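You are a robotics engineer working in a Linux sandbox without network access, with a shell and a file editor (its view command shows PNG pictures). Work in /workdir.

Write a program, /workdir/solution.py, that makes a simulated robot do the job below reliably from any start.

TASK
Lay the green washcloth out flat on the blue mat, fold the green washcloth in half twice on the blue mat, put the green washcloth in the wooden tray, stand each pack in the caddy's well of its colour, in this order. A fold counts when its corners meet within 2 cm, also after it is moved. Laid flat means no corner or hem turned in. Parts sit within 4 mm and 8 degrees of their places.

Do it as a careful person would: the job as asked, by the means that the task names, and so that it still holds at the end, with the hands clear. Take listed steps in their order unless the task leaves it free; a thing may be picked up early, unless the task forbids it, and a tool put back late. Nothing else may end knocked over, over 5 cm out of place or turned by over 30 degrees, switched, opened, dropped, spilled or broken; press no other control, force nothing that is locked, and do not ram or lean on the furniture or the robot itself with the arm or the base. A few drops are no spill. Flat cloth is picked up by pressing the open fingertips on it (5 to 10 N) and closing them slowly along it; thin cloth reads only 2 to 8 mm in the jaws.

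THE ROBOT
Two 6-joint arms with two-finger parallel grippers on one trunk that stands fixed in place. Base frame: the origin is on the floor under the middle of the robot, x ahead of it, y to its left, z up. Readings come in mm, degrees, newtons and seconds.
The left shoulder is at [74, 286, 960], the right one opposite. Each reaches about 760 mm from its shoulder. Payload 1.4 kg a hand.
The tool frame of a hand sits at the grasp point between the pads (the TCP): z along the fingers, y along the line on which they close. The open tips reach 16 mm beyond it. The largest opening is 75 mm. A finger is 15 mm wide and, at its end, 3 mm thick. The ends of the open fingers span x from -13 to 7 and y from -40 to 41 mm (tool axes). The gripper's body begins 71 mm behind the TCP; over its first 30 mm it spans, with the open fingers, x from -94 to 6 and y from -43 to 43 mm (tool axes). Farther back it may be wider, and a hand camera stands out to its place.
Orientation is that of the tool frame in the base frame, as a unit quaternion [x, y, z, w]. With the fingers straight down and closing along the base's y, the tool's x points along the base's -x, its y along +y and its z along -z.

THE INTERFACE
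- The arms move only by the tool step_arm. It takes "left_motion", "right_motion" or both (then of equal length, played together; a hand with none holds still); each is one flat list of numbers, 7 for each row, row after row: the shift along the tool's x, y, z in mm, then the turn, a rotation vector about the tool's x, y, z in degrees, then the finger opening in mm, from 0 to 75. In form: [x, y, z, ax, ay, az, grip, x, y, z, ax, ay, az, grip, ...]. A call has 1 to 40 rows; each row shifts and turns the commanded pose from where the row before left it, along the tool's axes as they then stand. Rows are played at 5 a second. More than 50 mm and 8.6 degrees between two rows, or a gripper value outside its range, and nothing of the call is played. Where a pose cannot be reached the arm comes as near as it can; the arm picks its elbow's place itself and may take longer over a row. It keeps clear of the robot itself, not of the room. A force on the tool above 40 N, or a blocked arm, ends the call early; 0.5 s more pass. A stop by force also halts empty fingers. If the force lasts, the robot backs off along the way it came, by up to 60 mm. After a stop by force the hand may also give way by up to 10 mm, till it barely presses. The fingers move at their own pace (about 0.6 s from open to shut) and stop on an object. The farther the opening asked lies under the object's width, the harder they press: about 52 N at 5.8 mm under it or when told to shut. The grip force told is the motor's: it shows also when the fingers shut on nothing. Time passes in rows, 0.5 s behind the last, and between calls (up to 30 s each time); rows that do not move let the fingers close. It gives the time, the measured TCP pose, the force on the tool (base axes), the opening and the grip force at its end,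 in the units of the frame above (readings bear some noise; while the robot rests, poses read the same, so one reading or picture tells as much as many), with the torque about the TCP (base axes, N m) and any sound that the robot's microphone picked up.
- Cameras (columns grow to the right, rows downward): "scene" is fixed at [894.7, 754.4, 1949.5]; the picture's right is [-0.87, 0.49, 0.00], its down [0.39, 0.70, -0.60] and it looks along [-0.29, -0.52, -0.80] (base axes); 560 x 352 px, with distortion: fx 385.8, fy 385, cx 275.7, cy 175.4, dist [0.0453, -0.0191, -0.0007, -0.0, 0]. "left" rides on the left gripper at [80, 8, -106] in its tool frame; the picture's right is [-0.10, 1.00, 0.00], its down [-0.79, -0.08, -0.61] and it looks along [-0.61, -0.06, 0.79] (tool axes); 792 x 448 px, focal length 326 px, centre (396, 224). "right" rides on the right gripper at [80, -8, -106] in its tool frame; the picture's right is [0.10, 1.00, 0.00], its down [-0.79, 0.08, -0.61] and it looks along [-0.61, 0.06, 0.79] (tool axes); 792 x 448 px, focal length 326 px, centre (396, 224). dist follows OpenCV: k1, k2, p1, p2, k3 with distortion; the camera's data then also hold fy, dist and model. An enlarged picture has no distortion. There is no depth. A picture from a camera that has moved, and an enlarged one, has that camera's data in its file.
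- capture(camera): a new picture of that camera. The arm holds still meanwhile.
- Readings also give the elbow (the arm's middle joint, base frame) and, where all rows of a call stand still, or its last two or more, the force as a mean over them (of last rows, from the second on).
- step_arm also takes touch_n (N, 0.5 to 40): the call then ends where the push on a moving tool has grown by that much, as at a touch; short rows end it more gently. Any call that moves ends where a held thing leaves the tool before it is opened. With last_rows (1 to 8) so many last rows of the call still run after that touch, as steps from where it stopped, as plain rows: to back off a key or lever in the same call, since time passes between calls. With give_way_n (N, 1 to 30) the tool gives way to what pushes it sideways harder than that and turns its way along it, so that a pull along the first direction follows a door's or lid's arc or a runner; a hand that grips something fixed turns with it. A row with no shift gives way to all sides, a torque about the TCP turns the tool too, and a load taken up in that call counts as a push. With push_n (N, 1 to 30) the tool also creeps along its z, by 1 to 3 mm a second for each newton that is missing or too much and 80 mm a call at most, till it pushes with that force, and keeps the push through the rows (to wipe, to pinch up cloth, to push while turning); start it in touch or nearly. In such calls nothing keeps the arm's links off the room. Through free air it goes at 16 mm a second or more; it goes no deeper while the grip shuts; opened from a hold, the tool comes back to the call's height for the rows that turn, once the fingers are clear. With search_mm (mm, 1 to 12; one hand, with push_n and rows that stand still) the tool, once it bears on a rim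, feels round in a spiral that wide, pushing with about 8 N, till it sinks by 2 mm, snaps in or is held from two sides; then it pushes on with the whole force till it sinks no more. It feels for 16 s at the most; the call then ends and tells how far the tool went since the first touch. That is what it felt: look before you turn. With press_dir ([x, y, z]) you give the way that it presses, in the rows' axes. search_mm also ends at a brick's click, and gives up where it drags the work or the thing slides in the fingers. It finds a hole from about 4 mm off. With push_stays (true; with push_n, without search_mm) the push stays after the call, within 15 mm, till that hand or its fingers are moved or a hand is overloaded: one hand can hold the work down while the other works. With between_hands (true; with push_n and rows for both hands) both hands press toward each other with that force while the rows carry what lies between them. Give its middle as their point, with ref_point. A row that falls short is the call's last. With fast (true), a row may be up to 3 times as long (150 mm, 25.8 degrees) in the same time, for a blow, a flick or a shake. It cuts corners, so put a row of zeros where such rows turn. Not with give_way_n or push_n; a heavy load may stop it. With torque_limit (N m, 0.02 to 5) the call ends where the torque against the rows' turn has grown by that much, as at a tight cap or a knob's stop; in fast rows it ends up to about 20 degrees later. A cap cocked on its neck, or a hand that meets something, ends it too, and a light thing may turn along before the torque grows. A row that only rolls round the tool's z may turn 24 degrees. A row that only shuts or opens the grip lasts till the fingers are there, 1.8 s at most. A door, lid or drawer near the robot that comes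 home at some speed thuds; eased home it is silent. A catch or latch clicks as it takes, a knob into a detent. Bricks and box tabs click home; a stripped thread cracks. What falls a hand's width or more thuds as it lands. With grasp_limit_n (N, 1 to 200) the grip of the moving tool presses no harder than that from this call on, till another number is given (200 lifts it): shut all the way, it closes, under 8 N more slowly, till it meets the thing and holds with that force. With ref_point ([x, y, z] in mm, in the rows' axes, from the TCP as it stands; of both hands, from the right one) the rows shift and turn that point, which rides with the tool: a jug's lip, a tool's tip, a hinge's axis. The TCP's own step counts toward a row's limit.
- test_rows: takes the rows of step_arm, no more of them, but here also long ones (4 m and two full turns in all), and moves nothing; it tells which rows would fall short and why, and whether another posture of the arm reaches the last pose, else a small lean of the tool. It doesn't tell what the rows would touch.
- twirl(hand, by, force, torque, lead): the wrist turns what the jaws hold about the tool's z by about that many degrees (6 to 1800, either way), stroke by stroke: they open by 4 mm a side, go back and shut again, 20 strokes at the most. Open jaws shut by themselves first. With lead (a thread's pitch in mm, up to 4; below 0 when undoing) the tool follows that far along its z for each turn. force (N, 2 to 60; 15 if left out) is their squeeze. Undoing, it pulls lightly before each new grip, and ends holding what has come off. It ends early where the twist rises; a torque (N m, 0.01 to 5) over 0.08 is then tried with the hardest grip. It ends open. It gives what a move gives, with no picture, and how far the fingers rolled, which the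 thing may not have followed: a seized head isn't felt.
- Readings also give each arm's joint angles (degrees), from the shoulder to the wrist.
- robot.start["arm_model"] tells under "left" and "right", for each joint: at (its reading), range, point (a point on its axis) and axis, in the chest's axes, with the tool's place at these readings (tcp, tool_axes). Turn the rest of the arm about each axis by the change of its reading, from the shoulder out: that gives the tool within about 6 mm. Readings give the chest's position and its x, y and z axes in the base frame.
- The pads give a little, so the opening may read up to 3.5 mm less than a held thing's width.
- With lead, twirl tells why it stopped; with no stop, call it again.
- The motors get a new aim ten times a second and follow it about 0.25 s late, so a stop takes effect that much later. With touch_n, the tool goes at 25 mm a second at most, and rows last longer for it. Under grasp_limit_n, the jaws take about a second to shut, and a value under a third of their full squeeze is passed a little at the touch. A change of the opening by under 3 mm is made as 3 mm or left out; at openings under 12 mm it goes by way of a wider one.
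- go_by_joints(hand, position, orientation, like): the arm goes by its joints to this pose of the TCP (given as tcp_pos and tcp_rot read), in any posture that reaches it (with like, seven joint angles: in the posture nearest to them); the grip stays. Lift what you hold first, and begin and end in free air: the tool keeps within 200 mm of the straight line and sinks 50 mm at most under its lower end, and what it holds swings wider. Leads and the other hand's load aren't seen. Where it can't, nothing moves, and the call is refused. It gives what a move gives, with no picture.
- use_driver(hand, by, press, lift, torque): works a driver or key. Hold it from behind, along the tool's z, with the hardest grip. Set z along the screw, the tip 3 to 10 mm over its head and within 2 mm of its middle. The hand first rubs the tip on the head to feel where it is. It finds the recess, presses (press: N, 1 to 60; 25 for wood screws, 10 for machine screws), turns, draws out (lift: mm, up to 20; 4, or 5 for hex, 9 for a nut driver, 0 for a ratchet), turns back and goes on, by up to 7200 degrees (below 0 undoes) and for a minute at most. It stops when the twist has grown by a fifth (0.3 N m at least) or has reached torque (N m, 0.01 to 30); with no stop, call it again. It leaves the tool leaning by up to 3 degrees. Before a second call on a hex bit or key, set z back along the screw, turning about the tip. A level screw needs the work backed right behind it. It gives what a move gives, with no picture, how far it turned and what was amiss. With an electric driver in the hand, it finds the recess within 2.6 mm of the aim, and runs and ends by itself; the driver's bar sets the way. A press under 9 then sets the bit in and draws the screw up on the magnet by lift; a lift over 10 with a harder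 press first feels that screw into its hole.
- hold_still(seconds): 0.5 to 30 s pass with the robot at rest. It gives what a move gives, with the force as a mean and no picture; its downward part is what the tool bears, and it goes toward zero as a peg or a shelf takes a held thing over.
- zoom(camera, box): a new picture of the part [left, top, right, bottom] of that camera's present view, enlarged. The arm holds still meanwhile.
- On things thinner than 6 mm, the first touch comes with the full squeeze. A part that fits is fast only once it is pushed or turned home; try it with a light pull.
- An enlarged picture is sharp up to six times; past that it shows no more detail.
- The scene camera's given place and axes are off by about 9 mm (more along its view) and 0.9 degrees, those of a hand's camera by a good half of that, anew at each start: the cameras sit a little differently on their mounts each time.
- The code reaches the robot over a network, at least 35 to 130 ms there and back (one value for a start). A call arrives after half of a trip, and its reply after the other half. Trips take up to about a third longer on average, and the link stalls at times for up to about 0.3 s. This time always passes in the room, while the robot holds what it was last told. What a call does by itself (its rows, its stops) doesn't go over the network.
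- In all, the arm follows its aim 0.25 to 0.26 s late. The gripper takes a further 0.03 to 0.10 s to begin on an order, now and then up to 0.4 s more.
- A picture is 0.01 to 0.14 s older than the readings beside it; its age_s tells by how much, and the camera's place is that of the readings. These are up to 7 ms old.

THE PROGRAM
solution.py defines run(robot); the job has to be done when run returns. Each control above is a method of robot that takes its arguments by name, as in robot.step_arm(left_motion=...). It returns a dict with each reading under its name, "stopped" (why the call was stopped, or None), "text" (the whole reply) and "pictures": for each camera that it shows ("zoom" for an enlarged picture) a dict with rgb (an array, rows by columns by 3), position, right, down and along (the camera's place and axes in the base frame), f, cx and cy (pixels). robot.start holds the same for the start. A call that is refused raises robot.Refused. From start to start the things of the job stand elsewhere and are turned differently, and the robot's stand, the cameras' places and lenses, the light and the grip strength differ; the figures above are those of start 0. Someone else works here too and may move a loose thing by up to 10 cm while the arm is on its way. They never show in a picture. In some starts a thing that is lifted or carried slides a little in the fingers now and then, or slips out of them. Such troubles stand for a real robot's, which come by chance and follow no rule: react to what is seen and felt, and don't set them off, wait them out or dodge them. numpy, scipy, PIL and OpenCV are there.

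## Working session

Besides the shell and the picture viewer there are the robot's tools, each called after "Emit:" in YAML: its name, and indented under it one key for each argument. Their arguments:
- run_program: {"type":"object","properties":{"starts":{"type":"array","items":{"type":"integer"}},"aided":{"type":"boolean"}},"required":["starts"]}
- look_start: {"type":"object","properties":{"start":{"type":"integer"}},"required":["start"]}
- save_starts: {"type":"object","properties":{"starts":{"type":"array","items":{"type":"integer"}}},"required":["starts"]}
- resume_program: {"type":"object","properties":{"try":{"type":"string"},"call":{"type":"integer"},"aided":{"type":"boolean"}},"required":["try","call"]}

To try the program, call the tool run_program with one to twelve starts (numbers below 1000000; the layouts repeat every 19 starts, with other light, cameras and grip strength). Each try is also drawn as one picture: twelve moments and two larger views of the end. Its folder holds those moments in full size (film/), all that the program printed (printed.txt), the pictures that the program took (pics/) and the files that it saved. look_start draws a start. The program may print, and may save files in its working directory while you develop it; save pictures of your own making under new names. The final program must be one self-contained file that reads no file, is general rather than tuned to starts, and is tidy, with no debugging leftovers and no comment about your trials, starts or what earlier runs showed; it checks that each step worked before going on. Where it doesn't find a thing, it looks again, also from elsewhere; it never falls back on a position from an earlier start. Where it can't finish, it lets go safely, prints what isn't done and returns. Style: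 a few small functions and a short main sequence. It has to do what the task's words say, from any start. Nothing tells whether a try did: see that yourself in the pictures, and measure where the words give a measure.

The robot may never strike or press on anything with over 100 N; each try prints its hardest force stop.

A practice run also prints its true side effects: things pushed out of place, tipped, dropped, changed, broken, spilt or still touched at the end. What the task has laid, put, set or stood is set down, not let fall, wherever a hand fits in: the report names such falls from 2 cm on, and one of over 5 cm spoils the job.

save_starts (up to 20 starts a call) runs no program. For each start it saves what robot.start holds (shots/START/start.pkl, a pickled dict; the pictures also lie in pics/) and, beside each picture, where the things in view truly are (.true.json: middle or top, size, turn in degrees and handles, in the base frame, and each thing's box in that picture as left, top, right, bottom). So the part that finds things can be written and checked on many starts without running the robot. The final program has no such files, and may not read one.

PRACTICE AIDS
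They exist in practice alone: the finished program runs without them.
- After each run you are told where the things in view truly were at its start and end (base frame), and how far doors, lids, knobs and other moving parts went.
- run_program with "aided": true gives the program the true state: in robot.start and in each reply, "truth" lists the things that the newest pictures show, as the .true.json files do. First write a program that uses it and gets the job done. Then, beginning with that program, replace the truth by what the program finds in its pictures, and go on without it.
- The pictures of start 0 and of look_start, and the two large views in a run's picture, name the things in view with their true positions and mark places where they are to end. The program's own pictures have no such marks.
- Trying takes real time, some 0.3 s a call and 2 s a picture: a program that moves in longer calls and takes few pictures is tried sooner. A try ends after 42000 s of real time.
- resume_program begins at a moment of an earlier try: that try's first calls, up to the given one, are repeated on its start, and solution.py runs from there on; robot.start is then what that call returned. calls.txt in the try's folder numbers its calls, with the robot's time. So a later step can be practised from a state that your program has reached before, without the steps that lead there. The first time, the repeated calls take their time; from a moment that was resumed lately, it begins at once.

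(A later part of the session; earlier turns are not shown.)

```bash
cd /workdir && cat src/g_packsight.py src/h_packs.py
```

```text
# ---------------------------------------------------------------- seeing the packs and their wells

WHITE = np.array([150.0, 170, 185])
CADDY_TOP, WELL_FLOOR = TABLE + 30, TABLE + 5


def tint(rgb):
    return rgb / (rgb.mean(-1, keepdims=True) + 1) - WHITE / WHITE.mean()


class Pack:
    """A round pack: a body up to its shoulder, then a narrower cap. It stands or lies with its foot at foot."""

    def __init__(self, name, rgb, diameter, height, cap, shoulder):
        self.name, self.tint = name, tint(np.array(rgb, float))
        self.radius, self.height, self.cap, self.shoulder = diameter / 2, height, cap / 2, shoulder
        self.foot = self.axis = self.well = None

    @property
    def stands(self):
        return self.foot is not None and self.axis[2] > 0.98

    @property
    def seated(self):
        return self.stands and self.foot[2] < CADDY_TOP - 15 and norm(self.foot[:2] - self.well) < 8

    def blocks(self):
        if self.foot is None:
            return []
        if self.stands:
            return [Block(self.foot, self.foot[2] + self.shoulder + 4, radius=self.radius),
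                    Block(self.foot, self.foot[2] + self.height, radius=self.cap)]
        middle = self.foot + self.axis * self.height / 2
        return [Block(middle, max(self.foot[2], 2 * middle[2] - self.foot[2]) + self.radius,
                      (self.height, 2 * self.radius), heading(self.axis))]

    def likeness(self, tints):
        """About 1 for the pack's own colour, falling toward 0 for paler and for other colours."""
        along = tints @ unit(self.tint)
        across = np.sqrt(np.maximum((tints ** 2).sum(-1) - along ** 2, 0))
        return np.clip((along - 2 * np.maximum(across - 0.06 * np.abs(along), 0)) / norm(self.tint), 0, 0.8) / 0.8

    def outline(self, feet, axes, eye, out):
        """For rows of poses: points on the coloured parts of the outline seen from the eye, moved outward."""
        feet, axes = feet[:, None], axes[:, None]
        level = ((eye - feet) * axes).sum(-1, keepdims=True)
        front = eye - feet - level * axes
        distance, front = norm(front)[..., None], unit(front)
        body = [*np.linspace(5, 0.26 * self.height, 3), 0.7 * self.height, self.shoulder - 1]
        heights = np.array(body + [self.height - 8, self.height - 3])[:, None]
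        radii = np.array([self.radius] * 5 + [self.cap] * 2)[:, None]
        tangent, arc = np.arccos(np.minimum(radii / distance, 1)), np.radians([-60, -30, 0, 30, 60])[:, None]
        parts = ((heights, radii, tangent), (heights, radii, -tangent),
                 (0.7 - out, self.radius - 0.7, arc + np.pi * (level < 0)),
                 (self.height - 0.4 + out, self.cap - 0.4, arc + np.pi * (level > self.height)))
        return np.concatenate([feet + axes * height + (radius + out) * (front * np.cos(angle) + np.cross(axes, front) * np.sin(angle))
                               for height, radius, angle in parts], 1)


def all_packs():
    return [Pack('yellow', (165, 164, 74), 40, 110, 30, 87), Pack('teal', (50, 135, 148), 35, 100, 25, 78),
            Pack('purple', (98, 79, 166), 31, 105, 21, 82), Pack('orange', (147, 111, 75), 45, 55, 40, 44),
            Pack('green', (66, 118, 80), 26, 70, 16, 52), Pack('red', (129, 51, 57), 38, 85, 28, 65)]


def prepare(view):
    if not hasattr(view, 'tints'):
        view.tints = tint(cv2.GaussianBlur(view.rgb.astype(np.float32), (0, 0), 0.7)).astype(np.float32)
        view.free, view.likeness = ~hidden_by_hand(view), {}
    return view


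def likeness_at(view, pack, points):
    """How much the picture looks like the pack at the points, and which of the points it shows."""
    if pack.name not in prepare(view).likeness:
        view.likeness[pack.name] = pack.likeness(view.tints)
    pixels = view.pixels(points)
    return sample(view.likeness[pack.name], pixels), view.inside(pixels, 1) & (sample(view.free, pixels) > 0.5)


def outline_match(views, pack, feet, axes, width):
    """For rows of poses: how well the pack's colour ends at their outline, from 0 to 1."""
    total, count = 0, 0
    for view in views:
        inner, shown = likeness_at(view, pack, pack.outline(feet, axes, view.place, -width))
        outer, shown_too = likeness_at(view, pack, pack.outline(feet, axes, view.place, width))
        total, count = total + ((inner - outer) * (shown & shown_too)).sum(1), count + (shown & shown_too).sum(1)
    return total / (count + 6)


def fit_standing(views, pack, foot, step=3.0):
    """The place near the foot, at its height, where the standing pack fits the pictures best, and how well."""
    place = foot[:2]
    for width, steps in ((3.5, step), (1.6, 0.8)):
        place, match = climb(lambda x: outline_match(views, pack, np.c_[x, np.full(len(x), foot[2])], UP[None], width),
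                             place, [steps] * 2, 3)
    return at(place, foot[2]), UP, match


def fit_lying(views, pack, foot, axis):
    def poses(x):
        axes = np.c_[toward(x[:, 2]).T, np.zeros(len(x))]
        return np.c_[x[:, :2], np.full(len(x), foot[2])] - axes * pack.height / 2, axes

    best = [*(foot + axis * pack.height / 2)[:2], heading(axis)]
    for width, steps in ((3.5, (3, 3, 6)), (1.6, (0.8, 0.8, 1.5))):
        best, match = climb(lambda x: outline_match(views, pack, *poses(x), width), best, steps, 3)
    feet, axes = poses(best[None])
    return feet[0], axes[0], match


def fit_held(views, pack, foot, axis):
    """The foot and axis near the given ones with which a nearly upright pack fits the pictures best, and how well."""
    def poses(x):
        axes = unit(axis + np.c_[x[:, 3:], np.zeros(len(x))] / pack.height)
        return foot + x[:, :3] + (axis - axes) * pack.height / 2, axes

    best = np.zeros(5)
    for width, step in ((4.5, 6.0), (2.0, 2.0), (0.9, 0.6)):
        best, match = climb(lambda x: outline_match(views, pack, *poses(x), width) - norm(x) / 500, best, [step] * 5, 5)
    feet, axes = poses(best[None])
    return feet[0], axes[0], match


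def find_pack(views, pack, low, high):
    """Where the pack stands or lies within an area, as (foot, axis, match)."""
    poses = [(UP, TABLE), (UP, CADDY_TOP)]
    poses += [(at(toward(yaw), 0), floor + pack.radius) for yaw in range(0, 360, 20) for floor in (TABLE, CADDY_TOP)]
    rough, caps = [], {}
    for axis, z in poses:
        cap = axis * (pack.height - 6)
        if z + cap[2] not in caps:
            grid = level_grid(low, high, 5.0, z + cap[2]).reshape(-1, 3)
            seen = sum(like * shown for like, shown in (likeness_at(view, pack, grid) for view in views))
            caps[z + cap[2]] = grid[np.argsort(-seen)[:min(900, (seen > 0.5).sum())]]
        feet = caps[z + cap[2]] - cap
        if len(feet):
            matches = outline_match(views, pack, feet, axis[None], 5.0)
            rough.append((matches.max(), feet[matches.argmax()], axis))
    fits = [fit_standing(views, pack, foot) for _, foot, axis in rough if axis[2]]
    fits += [fit_lying(views, pack, foot, axis) for _, foot, axis in sorted(rough, key=lambda r: -r[0])[:3] if not axis[2]]
    return max(fits, key=lambda fit: fit[2] + 0.05 * (fit[0][2] == TABLE), default=(None, None, 0.0))


def ring_match(views, pack, centres, width=3.2):
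    """For rows of places on the caddy's top: the summed evidence of the pack's ring there, and the points seen."""
    round_ = toward(np.arange(0, 360, 12)).T
    total, count = 0, 0
    for view in views:
        tints, shown = [], True
        for out in (0, width, -width):
            flat = centres[:, None] + round_ * (pack.radius + 3.1 + out)
            pixels = view.pixels(np.concatenate([flat, np.full(flat.shape[:2] + (1,), CADDY_TOP)], -1))
            tints.append(np.stack([sample(prepare(view).tints[..., k], pixels) for k in range(3)], -1))
            shown = shown & view.inside(pixels, 1) & (sample(view.free, pixels) > 0.5)
        ridge = np.minimum(pack.likeness(tints[0] - tints[1]), np.maximum((tints[0] - tints[2]) @ pack.tint, 0) * 5)
        total, count = total + (ridge * shown).sum(1), count + shown.sum(1)
    return total, count


def fit_well(views, pack, place, step=1.5):
    def score(x):
        total, count = ring_match(views, pack, x)
        return total / (count + 6)

    return climb(score, place, [step] * 2)


def find_well(views, pack, low, high):
    """The middle of the ring of the pack's colour; each picture gives its own, and those that agree count."""
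    grid, found = level_grid(low, high, 2.0, CADDY_TOP), []
    kernel = np.zeros((41, 41), np.float32)
    for out, weight in ((0, 2), (4, -1), (-4, -1)):
        for x, y in toward(np.arange(0, 360, 3)).T * (pack.radius + 3.1 + out) / 2:
            kernel[int(round(20 + x)), int(round(20 + y))] += weight
    for view in views:
        pixels = view.pixels(grid)
        strength = sample(prepare(view).tints @ unit(pack.tint), pixels)
        ridge = np.clip(cv2.morphologyEx(strength, cv2.MORPH_TOPHAT, np.ones((5, 5))), 0, 0.2)
        response = cv2.filter2D(ridge * seen_on(view, view.free, grid), -1, kernel)
        peaks = np.argwhere(response == cv2.dilate(response, np.ones((15, 15))))
        peaks = sorted(map(tuple, peaks), key=lambda peak: -response[peak])[:4]
        found.append(max((fit_well([view], pack, grid[peak][:2], 0.7) for peak in peaks), key=lambda fit: fit[1]))
    places, matches = map(np.array, zip(*found))
    weights = (norm(places[:, None] - places) < 12) * (matches > 0.08) * matches
    best = weights[weights.sum(1).argmax()]
    return (best @ places / best.sum(), best.max()) if best.any() else (None, 0.0)


# ---------------------------------------------------------------- standing the packs in their wells

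PACK_GRIP = 36.0        # newtons
PACKS_TOP = WELL_FLOOR + 110


def take_stock(rig, packs):
    """Look over the table's right side, from more places while a pack or a well is missing."""
    views = []
    for count, offset in enumerate(((-130, -340), (60, -350), (-170, -230), (-60, -60), (-180, -450), (200, -380), (150, -80))):
        views += survey(rig, rig.right, at(rig.mat[:2] + offset, CADDY_TOP), 2, 440)
        if count == 0 or not views:
            continue
        find_wall(rig, views)
        low, high = np.array([rig.mat[0] - 240, rig.wall.centre[1] + 1000]), rig.mat[:2] + [420, 170]
        for pack in packs:
            well = find_well(views, pack, low, high)[0]
            pack.well = pack.well if well is None else well
            fits = [find_pack(views, pack, low, high)]
            if pack.well is not None:
                foot, axis, match = fit_standing(views, pack, at(pack.well, WELL_FLOOR), 2.0)
                fits.append((foot, axis, match + 0.12 if norm(foot[:2] - pack.well) < 8 else 0))
            foot, axis, match = max(fits, key=lambda fit: fit[2])
            pack.foot, pack.axis = (foot, axis) if match > 0.16 else (None, None)
        if all(pack.foot is not None and pack.well is not None for pack in packs):
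            return


def obstacles(rig, packs, but, caddy_top=CADDY_TOP):
    wells = np.array([pack.well for pack in packs if pack.well is not None])
    along = np.linalg.svd(wells - wells.mean(0))[2][0]
    caddy = Block(wells.mean(0), caddy_top, (204, 152), heading(along))
    return [rig.wall, caddy] + [block for pack in packs if pack is not but for block in pack.blocks()]


def pose_cost(arm, pose, width, blocks):
    """How awkward and how tight it is to come down to a pose; infinite where the hand does not fit."""
    if not arm.reaches(pose, 4) or not arm.reaches(shifted(pose, UP * 35), 2):
        return np.inf
    room = clearance(pose, width, blocks)
    roll = abs(wrap(yaw_of(pose[1]) - arm.bearing(pose[0])))
    return np.inf if room < 2 else max(0, 17 - room) ** 2 / 2 + roll / 8


def best_heading(arm, point, tilt, width, blocks):
    poses = [(point, facing(arm.bearing(point) + off, tilt)) for off in range(-105, 106, 15)]
    return min(((pose_cost(arm, pose, width, blocks), pose) for pose in poses), key=lambda item: item[0])


def plan_into_well(rig, packs, pack):
    """The cheapest way to take a standing pack to its well, as (cost, opening, grasp, release)."""
    arm, plans = rig.right, []
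    around, at_well = obstacles(rig, packs, pack), obstacles(rig, packs, pack, CADDY_TOP - 14)
    for tilt, height in itertools.product(range(0, 57, 7), {max(48, pack.shoulder - 8), max(48, pack.shoulder + 4)}):
        extra = tilt / 4 + (height > pack.shoulder) * 6
        if plans and min(plan[0] for plan in plans) < extra:
            continue
        second, release = best_heading(arm, at(pack.well, WELL_FLOOR + height), tilt, 2 * pack.radius + 9, at_well)
        for spare, dearer in ((18, 0), (10, 12)) if second < np.inf else ():
            first, grasp = best_heading(arm, pack.foot + UP * height, tilt, 2 * pack.radius + spare, around)
            plans.append((first + second + extra + dearer, 2 * pack.radius + spare, grasp, release))
    return min(plans, key=lambda plan: plan[0], default=(np.inf,))


def plan_off_its_side(rig, packs, pack):
    """The cheapest way to stand a fallen pack on the mat, or else to lay it there where it can be taken better."""
    arm, blocks, plans = rig.right, obstacles(rig, packs, pack), []
    spots = [np.array([x, y]) for x in np.arange(rig.mat[0] - 140, 500, 40) for y in rig.mat[1] + np.array([-70, 0, 70])]
    spot = max(spots, key=lambda p: min(130, *(b.distance(at(p, TABLE)) for b in blocks)) - abs(norm(p - arm.base[:2]) - 410))
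    height, width = max(0.6 * pack.height, 42), 2 * pack.radius + 16
    point = at(pack.foot + pack.axis * height, max(pack.foot[2], pack.foot[2] - pack.radius + 21))
    for flip, tilt in itertools.product((1, -1), range(-48, 49, 8)):
        grasp = point, facing(heading(flip * pack.axis), tilt)
        first = pose_cost(arm, grasp, width, blocks)
        if first < np.inf:
            cost, release = best_heading(arm, at(spot, MAT_TOP + height), tilt + 90 * flip, width, blocks)
            plans.append((first + cost + 2 * abs(tilt + 40 * flip), width, grasp, release))
            for side in (-90, 90):
                release = at(spot, MAT_TOP + point[2] - pack.foot[2] + pack.radius), facing(arm.bearing(spot) + side, tilt)
                plans.append((first + pose_cost(arm, release, width, blocks) + 300 + abs(tilt), width, grasp, release))
    return min(plans, key=lambda plan: plan[0], default=(np.inf,))


def next_move(rig, packs):
    """The pack to move next and its plan: far and right wells come first, and packs that are hemmed in last."""
    waiting = [pack for pack in packs if pack.foot is not None and pack.well is not None and not pack.seated]
    options = []
    for rank, pack in enumerate(sorted(waiting, key=lambda pack: pack.well @ [-3, 1])):
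        plan = (plan_into_well if pack.stands else plan_off_its_side)(rig, packs, pack)
        options.append((plan[0] + 25 * rank, pack, plan))
        if options[-1][0] < 25 * (rank + 1):
            break
    cost, pack, plan = min(options, key=lambda option: option[0], default=(np.inf, None, None))
    return (pack, *plan[1:]) if cost < np.inf else None


def lifted(arm, pose, z):
    return arm.leaned(shifted(pose, UP * max(0, z - pose[0][2])))


def grasp_pack(rig, pack, width, grasp):
    """Take a pack after another look at it; gives its foot and axis in the tool's frame, or None."""
    arm, middle = rig.right, pack.foot + pack.axis * pack.height / 2
    arm.grip = width
    above = lifted(arm, grasp, PACKS_TOP + 50)
    back = pose_to_see(arm, middle, yaw_of(grasp[1]), PACKS_TOP + 55, np.clip(tilt_of(grasp[1]) - 20, 0, 20), 20)
    rig.swing({arm: back if back and clearance(back, width, [rig.wall]) > 15 else above})
    for first in (True, False):
        views = [rig.look(arm)]
        foot, axis, match = fit_standing(views, pack, pack.foot) if pack.stands else fit_lying(views, pack, pack.foot, pack.axis)
        if first and (match < 0.25 or norm(foot - pack.foot) > 13):
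            return None
        if match > 0.3 and norm(foot - pack.foot) < (13 if first else 7):
            grasp, pack.foot, pack.axis = shifted(grasp, foot - pack.foot), foot, axis
        if first:
            rig.swing({arm: lifted(arm, grasp, PACKS_TOP + 40)}, rest=0)
            rig.move({arm: [lifted(arm, grasp, grasp[0][2] + 35), grasp]}, 10, rest=2)
        elif norm(arm.pose[0] - grasp[0]) > 2.5:
            rig.move({arm: [grasp]}, rest=2)
            rig.settle([arm], 1.5, 2)
    rig.set_grip([arm], 0, rows=4, grasp_limit_n=PACK_GRIP)
    p, R = arm.pose
    return ((pack.foot - p) @ R * [1, 0, 1], unit(pack.axis @ R * [1, 0, 1])) if carries(arm, pack) else None


def carries(arm, pack):
    return 2 * pack.cap - 4 < arm.width < 2 * pack.radius + 3


def upright_at(foot, hold, R):
    """The pose near the orientation R in which the held pack stands upright with its foot at a point."""
    R = rotmat(np.degrees(np.cross(R @ hold[1], UP))) @ R
    return foot - R @ hold[0], R


def wells_shift(view, packs, pack):
    """By how much the rings around a pack's well lie off where they were thought to be."""
    known = [other for other in packs if other.well is not None]

    def score(x):
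        parts = [np.array(ring_match([view], other, other.well + x)) * np.exp(-(norm(other.well - pack.well) / 60) ** 2)
                 for other in known]
        total, count = sum(parts)
        return total / (count + 6)

    shift, match = climb(score, climb(score, (0, 0), (3.2, 3.2), 1)[0], (1.2, 1.2))
    return shift if match > 0.1 else None


def watch_caddy(rig, packs):
    """Bring the left hand's camera to where it sees the wells from the mat's side."""
    arm, wells = rig.left, np.array([pack.well for pack in packs if pack.well is not None])
    middle, options = at(wells.mean(0), CADDY_TOP + 30), []
    for yaw, distance, tilt in itertools.product(range(-90, -44, 8), range(400, 700, 40), range(5, 50, 8)):
        R = facing(yaw, tilt)
        pose = middle - facing(yaw, tilt + 22)[:, 2] * distance - R @ arm.mount[0], R
        if pose[0][1] > wells[:, 1].max() + 230 and pose[0][2] > 860 and arm.reaches(pose, 5):
            options.append((yaw + distance / 12 + abs(tilt - 25) / 2, pose))
    arm.grip = 0.0
    if options:
        rig.swing({arm: min(options, key=lambda option: option[0])[1]})


def sight_held(rig, packs, pack, hold):
    """Look at the held pack and at the rings with both cameras; gives how the pack sits in the fingers."""
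    p, R = rig.right.pose
    foot, axis = p + R @ hold[0], R @ hold[1]
    around = box_points((-45, 45), (-45, 45), (-8, foot[2] + pack.height + 12 - CADDY_TOP), 200) + at(pack.well, CADDY_TOP)
    views = [rig.look(rig.right), close_look(rig, rig.left, around)]
    shift = wells_shift(views[0], packs, pack)
    for other in packs:
        if shift is not None and other.well is not None:
            other.well = other.well + shift
    shift = wells_shift(views[1], packs, pack)
    if shift is None:
        return hold
    views[1].place = views[1].place - at(shift, 0)
    foot, axis, match = fit_held(views, pack, foot, axis)
    return ((foot - p) @ R, axis @ R) if match > 0.2 else hold


def into_well(rig, packs, pack, hold, R):
    """Bring the held pack's foot over its ring by sight and lower it; tells whether it went in."""
    arm = rig.right

    def lower(z, step, off=(0, 0)):
        rig.move({arm: [upright_at(at(pack.well + off, z), hold, R)]}, step, rest=2)
        return arm.pose[0] + arm.pose[1] @ hold[0]

    lower(CADDY_TOP + 26, 12)
    hold = sight_held(rig, packs, pack, hold)
    for off in ((0, 0), (0, 0), (1.5, 0), (-1.5, 0), (0, 1.5), (0, -1.5), (3, 0), (-3, 0)):
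        for _ in range(3):
            lower(CADDY_TOP + 5, 6, off)
            rig.settle([arm], 0.8, 1)
            if not carries(arm, pack):
                return False
            hold = sight_held(rig, packs, pack, hold)
            if norm((arm.pose[0] + arm.pose[1] @ hold[0] - at(pack.well + off, CADDY_TOP + 5)) * [1, 1, 0.3]) < 1.3:
                break
        if lower(CADDY_TOP - 6, 3, off)[2] < CADDY_TOP - 3.2 and lower(CADDY_TOP - 14, 3, off)[2] < CADDY_TOP - 9:
            lower(WELL_FLOOR, 4, off)
            pack.foot, pack.axis = at(pack.well, WELL_FLOOR), UP
            return True
        lower(CADDY_TOP + 12, 6)
    return False


def carry_pack(rig, pack, hold, goal):
    """Lift the held pack over the others and bring it above a pose; tells whether it is still held."""
    arm, high = rig.right, PACKS_TOP + 18 + norm(hold[0])
    rig.move({arm: [lifted(arm, shifted(arm.aim, UP), high)]}, 18)
    if carries(arm, pack):
        rig.swing({arm: lifted(arm, goal, high)}, 30, rest=0)
    return carries(arm, pack)


def move_pack(rig, packs, pack, width, grasp, release):
    """Carry out one plan; tells whether the pack now stands in its well."""
    arm, stood, done = rig.right, pack.stands, False
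    hold = grasp_pack(rig, pack, width, grasp)
    if hold is not None:
        if carry_pack(rig, pack, hold, release) and stood:
            done = into_well(rig, packs, pack, hold, release[1])
            release = shifted(grasp, UP * (TABLE - pack.foot[2] if not done else 0))
        if not done and carries(arm, pack) and carry_pack(rig, pack, hold, release):
            rig.move({arm: [lifted(arm, release, release[0][2] + 15), shifted(release, -UP)]}, 10, rest=2)
        width = 2 * pack.radius + 9
    if hold is not None or arm.grip == 0:
        rig.set_grip([arm], width, rows=3, grasp_limit_n=200)
        rig.move({arm: [lifted(arm, arm.aim, arm.aim[0][2] + 25), lifted(arm, shifted(arm.aim, UP * 26), PACKS_TOP + 50)]}, 15)
    return done


def stand_packs(rig):
    packs = all_packs()
    for _ in range(8):
        rig.swing({rig.left: parked(rig.left)})
        take_stock(rig, packs)
        if all(pack.well is not None and pack.seated for pack in packs):
            return
        move = next_move(rig, packs)
        if move:
            watch_caddy(rig, packs)
        while move and move_pack(rig, packs, *move):
            move = next_move(rig, packs)
    raise GiveUp('not in their wells: ' + ', '.join(p.name for p in packs if p.well is None or not p.seated))
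```

```bash
cd /workdir && cat dev/harness.py dev/e15.py dev/lib.py dev/cloth_exp.py dev/e7.py dev/e11.py dev/e12.py
```

```text
# ---------------------------------------------------------------- dev harness
import pickle, time, traceback
np.set_printoptions(suppress=True, linewidth=220, precision=1)
_LOG = open('log.txt', 'w')
def log(*a):
    print(*a, file=_LOG, flush=True)
class Spy:
    def __init__(s, robot, n=0):
        s.r, s.n, s.start, s.Refused, s.truth, s.t0, s.clock, s.pics = robot, n, robot.start, robot.Refused, {}, time.time(), 0, []
        s.note(robot.start)
    def note(s, rep):
        for t in rep.get('truth') or []: s.truth[t['name']] = t
        s.clock = rep.get('clock', s.clock)
    def __getattr__(s, name):
        f = getattr(s.r, name)
        def g(**k):
            s.n += 1; t = time.time(); rep = f(**k); s.note(rep)
            o = {a: b for a, b in k.items() if 'motion' not in a}
            hs = [a[:-7] for a in k if 'motion' in a]
            extra = [l for l in rep['text'].split('\n') if not l.startswith(('left_', 'right_', 'chest', 'clock', 'left joints allow', 'right joints allow', 'taken')) and 'times; it has' not in l]
            log(f'  #{s.n} t={s.clock} rt={time.time()-t:.1f} {name}', len(k[hs[0]+'_motion'])//7 if hs else '', o or '',
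                *([f"{h[0]}:{rep[h+'_tcp_pos']} F{rep[h+'_force']} w{rep[h+'_gripper_width']}" for h in hs] if name == 'step_arm' else []), *extra)
            return rep
        return g
def _plain(o):
    return {k: v.__dict__ if isinstance(v, Block) else v for k, v in o.__dict__.items() if k not in ('robot', 'left', 'right', 'arms', 'reply')}
def save(rig, tag, **more):
    pickle.dump(dict(rig=_plain(rig), arms=[a.__dict__ for a in rig.arms], n=rig.robot.n, truth=rig.robot.truth, more=more), open(f'ck_{tag}.pkl', 'wb'))
    log('CHECKPOINT', tag, rig.robot.n)
def load(robot, path):
    d = pickle.load(open(path, 'rb')); rig = Rig.__new__(Rig); rig.__dict__.update(d['rig'])
    rig.robot = Spy(robot, d['n']); rig.robot.truth = d['truth']
    rig.left, rig.right = rig.arms = Arm('left'), Arm('right')
    for a, s in zip(rig.arms, d['arms']): a.__dict__.update(s); a.errors = np.r_[a.errors, 0, 0][:17]; a.lens = getattr(a, 'lens', None) or dict(f=326, cx=396, cy=224)
    if getattr(rig, 'wall', None) is None: rig.wall = Block([0, rig.mat[1] - 1540], 3000, (4000, 2000))
    elif isinstance(rig.wall, dict): w = rig.wall; rig.wall = Block([0, 0], 0); rig.wall.__dict__.update(w)
    return rig, d['more']
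def dump_view(v):
    return dict(rgb=v.rgb, focal=v.focal, centre=v.centre, place=v.place, axes=v.axes, arm=getattr(getattr(v, 'arm', None), 'name', None),
                joints=getattr(v, 'joints', None), way=getattr(v, 'way', None), width=getattr(v, 'width', None))
def scene_zoom(rig, point, radius, name=None):
    s = pickle.load(open(rig.start_file, 'rb'))['pictures']['scene'] if hasattr(rig, 'start_file') else rig.scene
    v = View(s); c = v.pixels(np.array(point, float)); r = radius * s['f'] / norm(np.array(point) - v.place)
    box = [int(max(0, c[0]-1.6*r)), int(max(0, c[1]-r)), int(min(560, c[0]+1.6*r)), int(min(352, c[1]+r))]
    p = rig.robot.zoom(camera='scene', box=box)['pictures']['zoom']
    if name: cv2.imwrite(f'z_{name}.png', p['rgb'][..., ::-1])
    return p
def start(robot):
    rig = Rig(Spy(robot)); rig.scene = robot.start['pictures']['scene']
    return rig
def tip_pose(p, z, R):
    return at(p, z + 6.5 * abs(R[2, 0])) - R @ TIP, R
def tilt_for(a, p, zs, yaw, least=0):
    for t in range(least, 90, 2):
        if all(a.reaches(tip_pose(p, z, facing(yaw, t))) for z in zs): return facing(yaw, t)
def cloth_truth(rig, tag=''):
    rig.robot.capture(camera='scene'); t = rig.robot.truth['green washcloth']
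    log('CLOTH', tag, t['own_corners'], t['lies_open'], t['top_z']); return np.array(t['own_corners'])
def _brief(x):
    if isinstance(x, (Arm, Pack)): return x.name
    if isinstance(x, np.ndarray): return str(x.round(2 if x.size and np.abs(x).max() <= 1.5 else 1).tolist()) if x.size <= 8 else ('R(%.0f,%.0f)' % (yaw_of(x), tilt_of(x)) if x.shape == (3, 3) else f'<{x.shape}>')
    if isinstance(x, (tuple, list)): return '(' + ' '.join(map(_brief, x[:8])) + ')'
    if isinstance(x, dict): return '{' + ' '.join(_brief(k) + ':' + _brief(v) for k, v in x.items()) + '}'
    if isinstance(x, (float, np.floating)): return '%.2f' % x
    return str(x) if isinstance(x, (int, str, bool, np.bool_, np.integer, type(None))) else '.'
def trace(*names):
    def wrapped(name, f):
        def g(*a, **k):
            r = f(*a, **k); log(name, _brief([x for x in a if _brief(x).strip('(). ')]), '->', _brief(r)); return r
        return g
    for name in names: globals()[name] = wrapped(name, globals()[name])
trace('grasp_pack','wells_shift','into_well','fit_held','next_move')
NAMES=dict(yellow='baby shampoo bottle',teal='hair rinse bottle',purple='curl spray can',orange='hair butter jar',green='scalp oil bottle',red='hair foam bottle')
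WELLS=dict(yellow=(39,64),teal=(39,0),purple=(39,-64),orange=(-28.5,64),green=(-28.5,0),red=(-28.5,-64))
_ts=take_stock
def take_stock(rig,packs):
    _ts(rig,packs); log('STOCK',[(p.name,_brief(p.foot),_brief(p.axis) if not p.stands else '') for p in packs]); log('  wells',[_brief(p.well) for p in packs],'wall',rig.wall.centre[1]+1000-rig.mat[1])
    rig.stocks=getattr(rig,'stocks',0)+1
    if rig.stocks>3: raise GiveUp('enough')
_sh=sight_held; DUMP=[]
def sight_held(rig,packs,pack,hold):
    looks=[]; lk=rig.look
    def look(*a): looks.append(lk(*a)); looks[-1].raw=dump_view(looks[-1]); return looks[-1]
    rig.look=look; wells={p.name:p.well.copy() for p in packs}; h=_sh(rig,packs,pack,hold); del rig.look
    T=rig.robot.truth; p,R=rig.right.pose; f=p+R@h[0]; a=R@h[1]
    if NAMES[pack.name] in T:
        t=T[NAMES[pack.name]]; c=T['white hair wash caddy']; w=np.array(c['centre'][:2])+turn('z',c['yaw']+90)[:2,:2]@WELLS[pack.name]
        log('HELD',pack.name,'foot-well',(f-at(pack.well,770)).round(1),'mid-well',(f+a*pack.height/2-at(pack.well,770+pack.height/2)).round(1),'TRUE mid',(np.array(t['centre'])-at(w,770+pack.height/2)).round(1),'tilt %.1f'%np.degrees(np.arccos(a[2])),t['tilt'],'caddy',c['centre'][:2],c['yaw'])
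        DUMP.append(dict(views=[v.raw for v in looks],pack=pack.name,hold=hold,pose=(p,R),wells=wells,true=np.array(t['centre'])-at(w,770+pack.height/2),tilt=t['tilt'],errors={a.name:a.errors for a in rig.arms})); pickle.dump(DUMP,open('held.pkl','wb'))
    return h
def run(robot):
    rig=start(robot)
    try:
        views=calibrate(rig); find_wall(rig,views); log('MAT',rig.mat,'wall',rig.wall.centre[1]+1000-rig.mat[1])
        rig.off=rig.mat[:2]-np.array(rig.robot.truth['blue mat']['top'][:2]); save(rig,'cal')
        stand_packs(rig); rig.swing({rig.right:parked(rig.right)}); print('done')
    except Exception:
        log(traceback.format_exc()); print('EXC')
import json,glob,pickle,os,sys
exec(''.join(open(f).read() for f in sorted(glob.glob('/workdir/src/[a-y]_*.py'))))
sys.path.insert(0,'/workdir/dev')
from mont import mont
np.set_printoptions(suppress=True,linewidth=220,precision=1)
def pic(path):
    d=json.load(open(path[:-4]+'.json')); d['rgb']=cv2.imread(path)[...,::-1].copy(); return d
def undump(d,arms=None):
    v=View(dict(rgb=d['rgb'],f=d['focal'][0],cx=d['centre'][0]+.5,cy=d['centre'][1]+.5),(d['place'],d['axes']))
    v.joints,v.way,v.width=d['joints'],d['way'],d['width']; v.arm=arms[d['arm']] if arms else Arm(d['arm'] or 'left'); return v
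def lean(R,d,ang):
    return rotmat(at(toward(heading(d)-90),0)*ang)@R
def drape(rig,s,trail,start,top,end_z,most,length=127):
    """hang, then lay against `trail`"""
    def pose(a,d,z,ang): 
        Rm=lean(s[a][1],trail,ang); return at(s[a][0]+trail*d,z)-Rm@TIP,Rm
    rig.move({a:[pose(a,0,800,0),pose(a,start+8,top+22,0)] for a in s},15,rest=3)
    yield
    h=top-end_z
    ws=[(start,top+6,0),(start-35,top-8,.3*most),(start-75,end_z+h*.62,.65*most),(start-112,end_z+h*.25,most),(start-135,end_z+3,most),(start-145,end_z,most)]
    rig.move({a:[pose(a,*w) for w in ws] for a in s},15,rest=1)
    yield
def slip_out(rig,arms,trail,width=26):
    up={a:a.aim[1][:,1]*np.sign(a.aim[1][2,1])*min(1,abs(a.aim[1][2,1])*3) for a in arms}
    for a in arms: a.grip=width
    rig.move({a:[shifted(a.aim,up[a]*(width-a.width)/2)] for a in arms},4,rest=2)
    rig.move({a:[shifted(a.aim,-a.aim[1][:,2]*35-at(trail,0)*8),shifted(a.aim,-a.aim[1][:,2]*35+UP*50)] for a in arms},12)
def spread(C): return np.round(max(norm(a-b) for a in C for b in C))
import re
def run(robot):
    rig,_=load(robot,'/workdir/runs/010_start16/ck_dragged.pkl'); L,R=rig.arms; m=rig.mat[:2]; bl=cloth_blocks(rig)
    # how near may the hands come?
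    for x,z,yl,yr,t in [(350,830,0,0,0),(350,830,-20,20,0),(350,830,-45,45,0),(350,830,20,-20,0),(350,830,45,-45,0),(560,830,-20,20,30),(560,830,0,0,30),(500,980,-20,20,40),(350,830,-90,90,25)]:
        goal={L:tip_pose([x,150],z,facing(yl,t)),R:tip_pose([x,-150],z,facing(yr,t))}
        rows={}
        for a in (L,R):
            keep=a.sent.copy(); q0=a.readings_for(goal[a])
            rows[a]=[a.row_to(q0)]+[a.row_to(a.readings_for(shifted(goal[a],np.array([0,-a.side*5.*k,0])))) for k in range(1,30)]
            a.sent=keep
        rep=robot.test_rows(left_motion=[float(v) for r in rows[L] for v in r],right_motion=[float(v) for r in rows[R] for v in r])
        k=re.search(r'row (\d+)',rep['text']); k=int(k.group(1)) if k else 30
        P={a:shifted(goal[a],np.array([0,-a.side*5.*(k-1),0])) for a in (L,R)}
        log((x,z,yl,yr,t),'sep',300-10*(k-1),'apart',hands_apart(P[L],P[R],30),rep['text'][:160])
    def shot(n,c=m): scene_zoom(rig,at(c,760),230,n); return cloth_truth(rig,n)[:,:2]+rig.off
    C=cloth_truth(rig)[:,:2]+rig.off
    def spot(a,i,yaw):
        inw=unit(unit(C[(i+1)%4]-C[i])+unit(C[(i-1)%4]-C[i])); p=C[i]+22*inw
        return p,leaning(a,p,[HOVER,735],yaw)
    nrm=heading(C[3]-C[2])-90
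    s={L:spot(L,3,nrm-15),R:spot(R,2,nrm+15)}; hover(rig,s,50); log('pinch',pinch(rig,s),L.width,R.width)
    save(rig,'two')
    yc=m[1]+20; x0=m[0]-190
    def both(x,z,half=108):
        out={}
        for a in (L,R):
            p=np.array([x,yc+a.side*half]); out[a]=tip_pose(p,z,leaning(a,p,[z],-15*a.side))
        return out
    def go(*ws,**k):
        P=[both(*w) for w in ws]; rig.move({a:[p[a] for p in P] for a in (L,R)},**k)
    rig.move({a:[tip_pose(s[a][0],800,s[a][1])] for a in (L,R)})
    go((x0+100,880),(x0+150,1010),rest=2); shot('c')
    go((x0+270,1005),(x0+270,975),(x0+170,870),(x0+60,785),(x0+17,760),(x0+17,748),rest=1); shot('d')
    save(rig,'down')
    let_go(rig,[L,R]); rig.swing({a:parked(a) for a in (L,R)}); shot('e'); save(rig,'laid')
def lean(R,d,ang):
    return rotmat(at(toward(heading(d)-90),0)*ang)@R
def drape(rig,s,trail,start,top,end_z,most,length=127):
    """hang, then lay against `trail`"""
    def pose(a,d,z,ang): 
        Rm=lean(s[a][1],trail,ang); return at(s[a][0]+trail*d,z)-Rm@TIP,Rm
    rig.move({a:[pose(a,0,800,0),pose(a,start+8,top+22,0)] for a in s},15,rest=3)
    yield
    h=top-end_z
    ws=[(start,top+6,0),(start-35,top-8,.3*most),(start-75,end_z+h*.62,.65*most),(start-112,end_z+h*.25,most),(start-135,end_z+3,most),(start-145,end_z,most)]
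    rig.move({a:[pose(a,*w) for w in ws] for a in s},15,rest=1)
    yield
def slip_out(rig,arms,trail,width=26):
    up={a:a.aim[1][:,1]*np.sign(a.aim[1][2,1])*min(1,abs(a.aim[1][2,1])*3) for a in arms}
    for a in arms: a.grip=width
    rig.move({a:[shifted(a.aim,up[a]*(width-a.width)/2)] for a in arms},4,rest=2)
    rig.move({a:[shifted(a.aim,-a.aim[1][:,2]*35-at(trail,0)*8),shifted(a.aim,-a.aim[1][:,2]*35+UP*50)] for a in arms},12)
def spread(C): return np.round(max(norm(a-b) for a in C for b in C))
def run(robot):
    rig,_=load(robot,'/workdir/runs/012_start16/ck_laid.pkl'); L,R=rig.arms; m=rig.mat[:2]; bl=cloth_blocks(rig)
    def shot(n,c=m-[10,-40],r=140):
        scene_zoom(rig,at(c,770),r,n); C=cloth_truth(rig,n)[:,:2]+rig.off; log('   AD',C[0]-C[3],'BC',C[1]-C[2],'spread',spread(C)); return C
    C=cloth_truth(rig)[:,:2]+rig.off
    ml,mr=(C[0]+C[3])/2,(C[1]+C[2])/2; u=unit(mr-ml); fwd=np.array([-u[1],u[0]])
    P={L:ml+u*20,R:mr-u*20}
    s={L:(P[L],facing(heading(u),15)),R:(P[R],facing(heading(-u),15))}
    hover(rig,s,56); log('pinch',pinch(rig,s),L.width,R.width)
    for _ in drape(rig,s,fwd,140,856,751,50): cloth_truth(rig)
    slip_out(rig,[L,R],fwd)
    rig.swing({a:parked(a) for a in (L,R)}); C=shot('a'); save(rig,'fold1')
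    o=C.mean(0); u=unit(C[0]+C[3]-C[1]-C[2]); fwd=np.array([u[1],-u[0]]); p=o-fwd*32
    s={L:(p,leaning(L,p,[735,HOVER],heading(fwd)))}
    hover(rig,s,60); log('pinch',pinch(rig,s),L.width); cloth_truth(rig)
    for k,_ in enumerate(drape(rig,s,-u,45,862,757,55)): shot('bc'[k])
    slip_out(rig,[L],-u,32)
    rig.swing({L:parked(L)}); C=shot('d'); save(rig,'fold2')
    inw=unit(u-fwd); p=C.mean(0)+inw*22
    s={L:(p,hand_poses(L,p,[735,HOVER],heading(inw),bl,70,period=180)[0][1])}; log(yaw_of(s[L][1]),tilt_of(s[L][1]))
    hover(rig,s,72); log('pinch',pinch(rig,s),L.width); cloth_truth(rig); rig.look(L)
    def pose(d,z): return tip_pose(p+inw*d,z,s[L][1])
    rig.move({L:[pose(0,790),pose(80,930)]},15,rest=3); shot('e')
    rig.move({L:[pose(140,915),pose(100,870),pose(40,800),pose(0,752)]},15,rest=1); cloth_truth(rig)
    rig.set_grip([L],60,rows=4); rig.move({L:[shifted(L.aim,UP*70)]},12); rig.swing({L:parked(L)}); shot('f')
def lean(R,d,ang):
    return rotmat(at(toward(heading(d)-90),0)*ang)@R
def drape(rig,s,trail,start,top,end_z,most,length=127):
    """hang, then lay against `trail`"""
    def pose(a,d,z,ang): 
        Rm=lean(s[a][1],trail,ang); return at(s[a][0]+trail*d,z)-Rm@TIP,Rm
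    rig.move({a:[pose(a,0,800,0),pose(a,start+8,top+22,0)] for a in s},15,rest=3)
    yield
    h=top-end_z
    ws=[(start,top+6,0),(start-35,top-8,.3*most),(start-75,end_z+h*.62,.65*most),(start-112,end_z+h*.25,most),(start-135,end_z+3,most),(start-145,end_z,most)]
    rig.move({a:[pose(a,*w) for w in ws] for a in s},15,rest=1)
    yield
def slip_out(rig,arms,trail,width=26):
    up={a:a.aim[1][:,1]*np.sign(a.aim[1][2,1])*min(1,abs(a.aim[1][2,1])*3) for a in arms}
    for a in arms: a.grip=width
    rig.move({a:[shifted(a.aim,up[a]*(width-a.width)/2)] for a in arms},4,rest=2)
    rig.move({a:[shifted(a.aim,-a.aim[1][:,2]*35-at(trail,0)*8),shifted(a.aim,-a.aim[1][:,2]*35+UP*50)] for a in arms},12)
def spread(C): return np.round(max(norm(a-b) for a in C for b in C))
def run(robot):
    rig,_=load(robot,'/workdir/runs/016_start16/ck_fold1.pkl'); L,R=rig.arms; m=rig.mat[:2]; bl=cloth_blocks(rig)
    def shot(n,c=m-[10,-40],r=140):
        scene_zoom(rig,at(c,770),r,n); C=cloth_truth(rig,n)[:,:2]+rig.off; log('   AD',C[0]-C[3],'BC',C[1]-C[2],'spread',spread(C)); return C
    C=cloth_truth(rig)[:,:2]+rig.off
    a,b=(C[1]+C[2])/2,(C[0]+C[3])/2; u=unit(b-a); fwd=np.array([u[1],-u[0]]); W=48
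    p=a-fwd*50+u*(W/2-4); Rm=leaning(L,p,[735,HOVER],heading(fwd)); log('tilt',tilt_of(Rm))
    hover(rig,{L:(p,Rm)},W); log('pinch',pinch(rig,{L:(p,Rm)}),L.width); C=shot('a'); rig.look(L)
    b=(C[0]+C[3])/2; q=b-fwd*50-u*42; R1=lean(leaning(L,q,[735,HOVER],heading(fwd)),-u,50)
    def arc(t):
        Rt=between((p,Rm),(p,R1),t)[1]; return at(p+(q-p)*(1-np.cos(np.pi*t))/2,756+5*t+78*np.sin(np.pi*t))-Rt@TIP,Rt
    rig.move({L:[arc(t) for t in (.1,.2,.3,.4,.5)]},15); shot('b')
    rig.move({L:[arc(t) for t in (.6,.7,.8,.9,1)]},15,rest=1); shot('c'); rig.look(L)
    slip_out(rig,[L],-u,36)
    rig.swing({L:parked(L)}); C=shot('d'); save(rig,'fold2')
```

Emit:
run_program:
  starts: [0,3]
  aided: true

```text
start 0: the program ran to its end; ended at 357 s after 255 calls; force stops 0; side effects: none; picture: runs/021_start0/film.png
truly, at the start (base frame, mm): green washcloth middle [509.0, 242.0, 756.0], its own corners [[581.0, 235.0, 762.0], [576.0, 175.0, 744.0], [522.0, 122.0, 750.0], [416.0, 325.0, 744.0]], 42% lying open; blue mat top [578.0, -100.0, 741.0], turned -90.0 degrees; towel basket top [782.0, 207.0, 745.0], turned -103.0 degrees; baby shampoo bottle middle [371.0, -461.0, 795.0], turned 174.0 degrees; hair rinse bottle middle [669.0, -570.0, 790.0], turned -144.0 degrees; curl spray can middle [480.0, -338.0, 792.0], turned 32.0 degrees; hair butter jar middle [407.0, -554.0, 767.0], turned -141.0 degrees; scalp oil bottle middle [413.0, -333.0, 775.0], turned -147.0 degrees; hair foam bottle middle [460.0, -412.0, 782.0], turned -41.0 degrees
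truly, at the end (base frame, mm): green washcloth middle [509.0, 242.0, 756.0], its own corners [[581.0, 235.0, 762.0], [576.0, 175.0, 744.0], [522.0, 122.0, 750.0], [416.0, 325.0, 744.0]], 42% lying open; blue mat top [578.0, -100.0, 741.0], turned -90.0 degrees; towel basket top [782.0, 207.0, 745.0], turned -103.0 degrees; baby shampoo bottle middle [675.0, -346.0, 800.0], turned -160.0 degrees; hair rinse bottle middle [675.0, -410.0, 795.0], turned -130.0 degrees; curl spray can middle [675.0, -475.0, 797.0], turned 22.0 degrees; hair butter jar middle [607.0, -347.0, 772.0], turned -140.0 degrees; scalp oil bottle middle [608.0, -411.0, 780.0], turned -152.0 degrees; hair foam bottle middle [607.0, -473.0, 787.0], turned -44.0 degrees; yellow toddler t-shirt middle [597.0, 541.0, 760.0], its own corners (two of the hem, then the upper outer ends) [[552.0, 563.0, 741.0], [584.0, 559.0, 742.0], [535.0, 572.0, 743.0], [627.0, 488.0, 741.0]], the middle of its top edge [604.0, 611.0, 742.0], 28% lying open; white hair wash caddy middle [636.0, -410.0, 755.0], turned -90.0 degrees
done

start 3: the program ran to its end; ended at 461 s after 339 calls; force stops 0; side effects: none; picture: runs/021_start3/film.png
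truly, at the start (base frame, mm): green washcloth middle [453.0, 415.0, 755.0], its own corners [[533.0, 416.0, 765.0], [523.0, 341.0, 743.0], [454.0, 293.0, 743.0], [347.0, 500.0, 744.0]], 46% lying open; blue mat top [528.0, 50.0, 741.0], turned -90.0 degrees; towel basket top [742.0, 369.0, 745.0], turned -102.0 degrees; baby shampoo bottle middle [441.0, -255.0, 795.0], turned -49.0 degrees; hair rinse bottle middle [472.0, -399.0, 790.0], turned 119.0 degrees; curl spray can middle [412.0, -330.0, 792.0], turned 169.0 degrees; hair butter jar middle [332.0, -356.0, 767.0], turned -20.0 degrees; scalp oil bottle middle [394.0, -392.0, 775.0], turned -177.0 degrees; hair foam bottle middle [351.0, -229.0, 782.0], turned 165.0 degrees; white hair wash caddy middle [588.0, -260.0, 755.0], turned -90.0 degrees
truly, at the end (base frame, mm): green washcloth middle [453.0, 415.0, 755.0], its own corners [[533.0, 416.0, 765.0], [523.0, 341.0, 743.0], [454.0, 293.0, 743.0], [347.0, 500.0, 744.0]], 46% lying open; blue mat top [528.0, 50.0, 741.0], turned -90.0 degrees; towel basket top [742.0, 369.0, 745.0], turned -102.0 degrees; baby shampoo bottle middle [625.0, -197.0, 800.0], turned -61.0 degrees; hair rinse bottle middle [625.0, -261.0, 795.0], turned 136.0 degrees; curl spray can middle [624.0, -326.0, 797.0], turned 156.0 degrees; hair butter jar middle [559.0, -197.0, 772.0], turned 2.0 degrees; scalp oil bottle middle [558.0, -261.0, 780.0], turned -158.0 degrees; hair foam bottle middle [556.0, -326.0, 787.0], turned 150.0 degrees; white hair wash caddy middle [586.0, -261.0, 755.0], turned -91.0 degrees
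EXC
```

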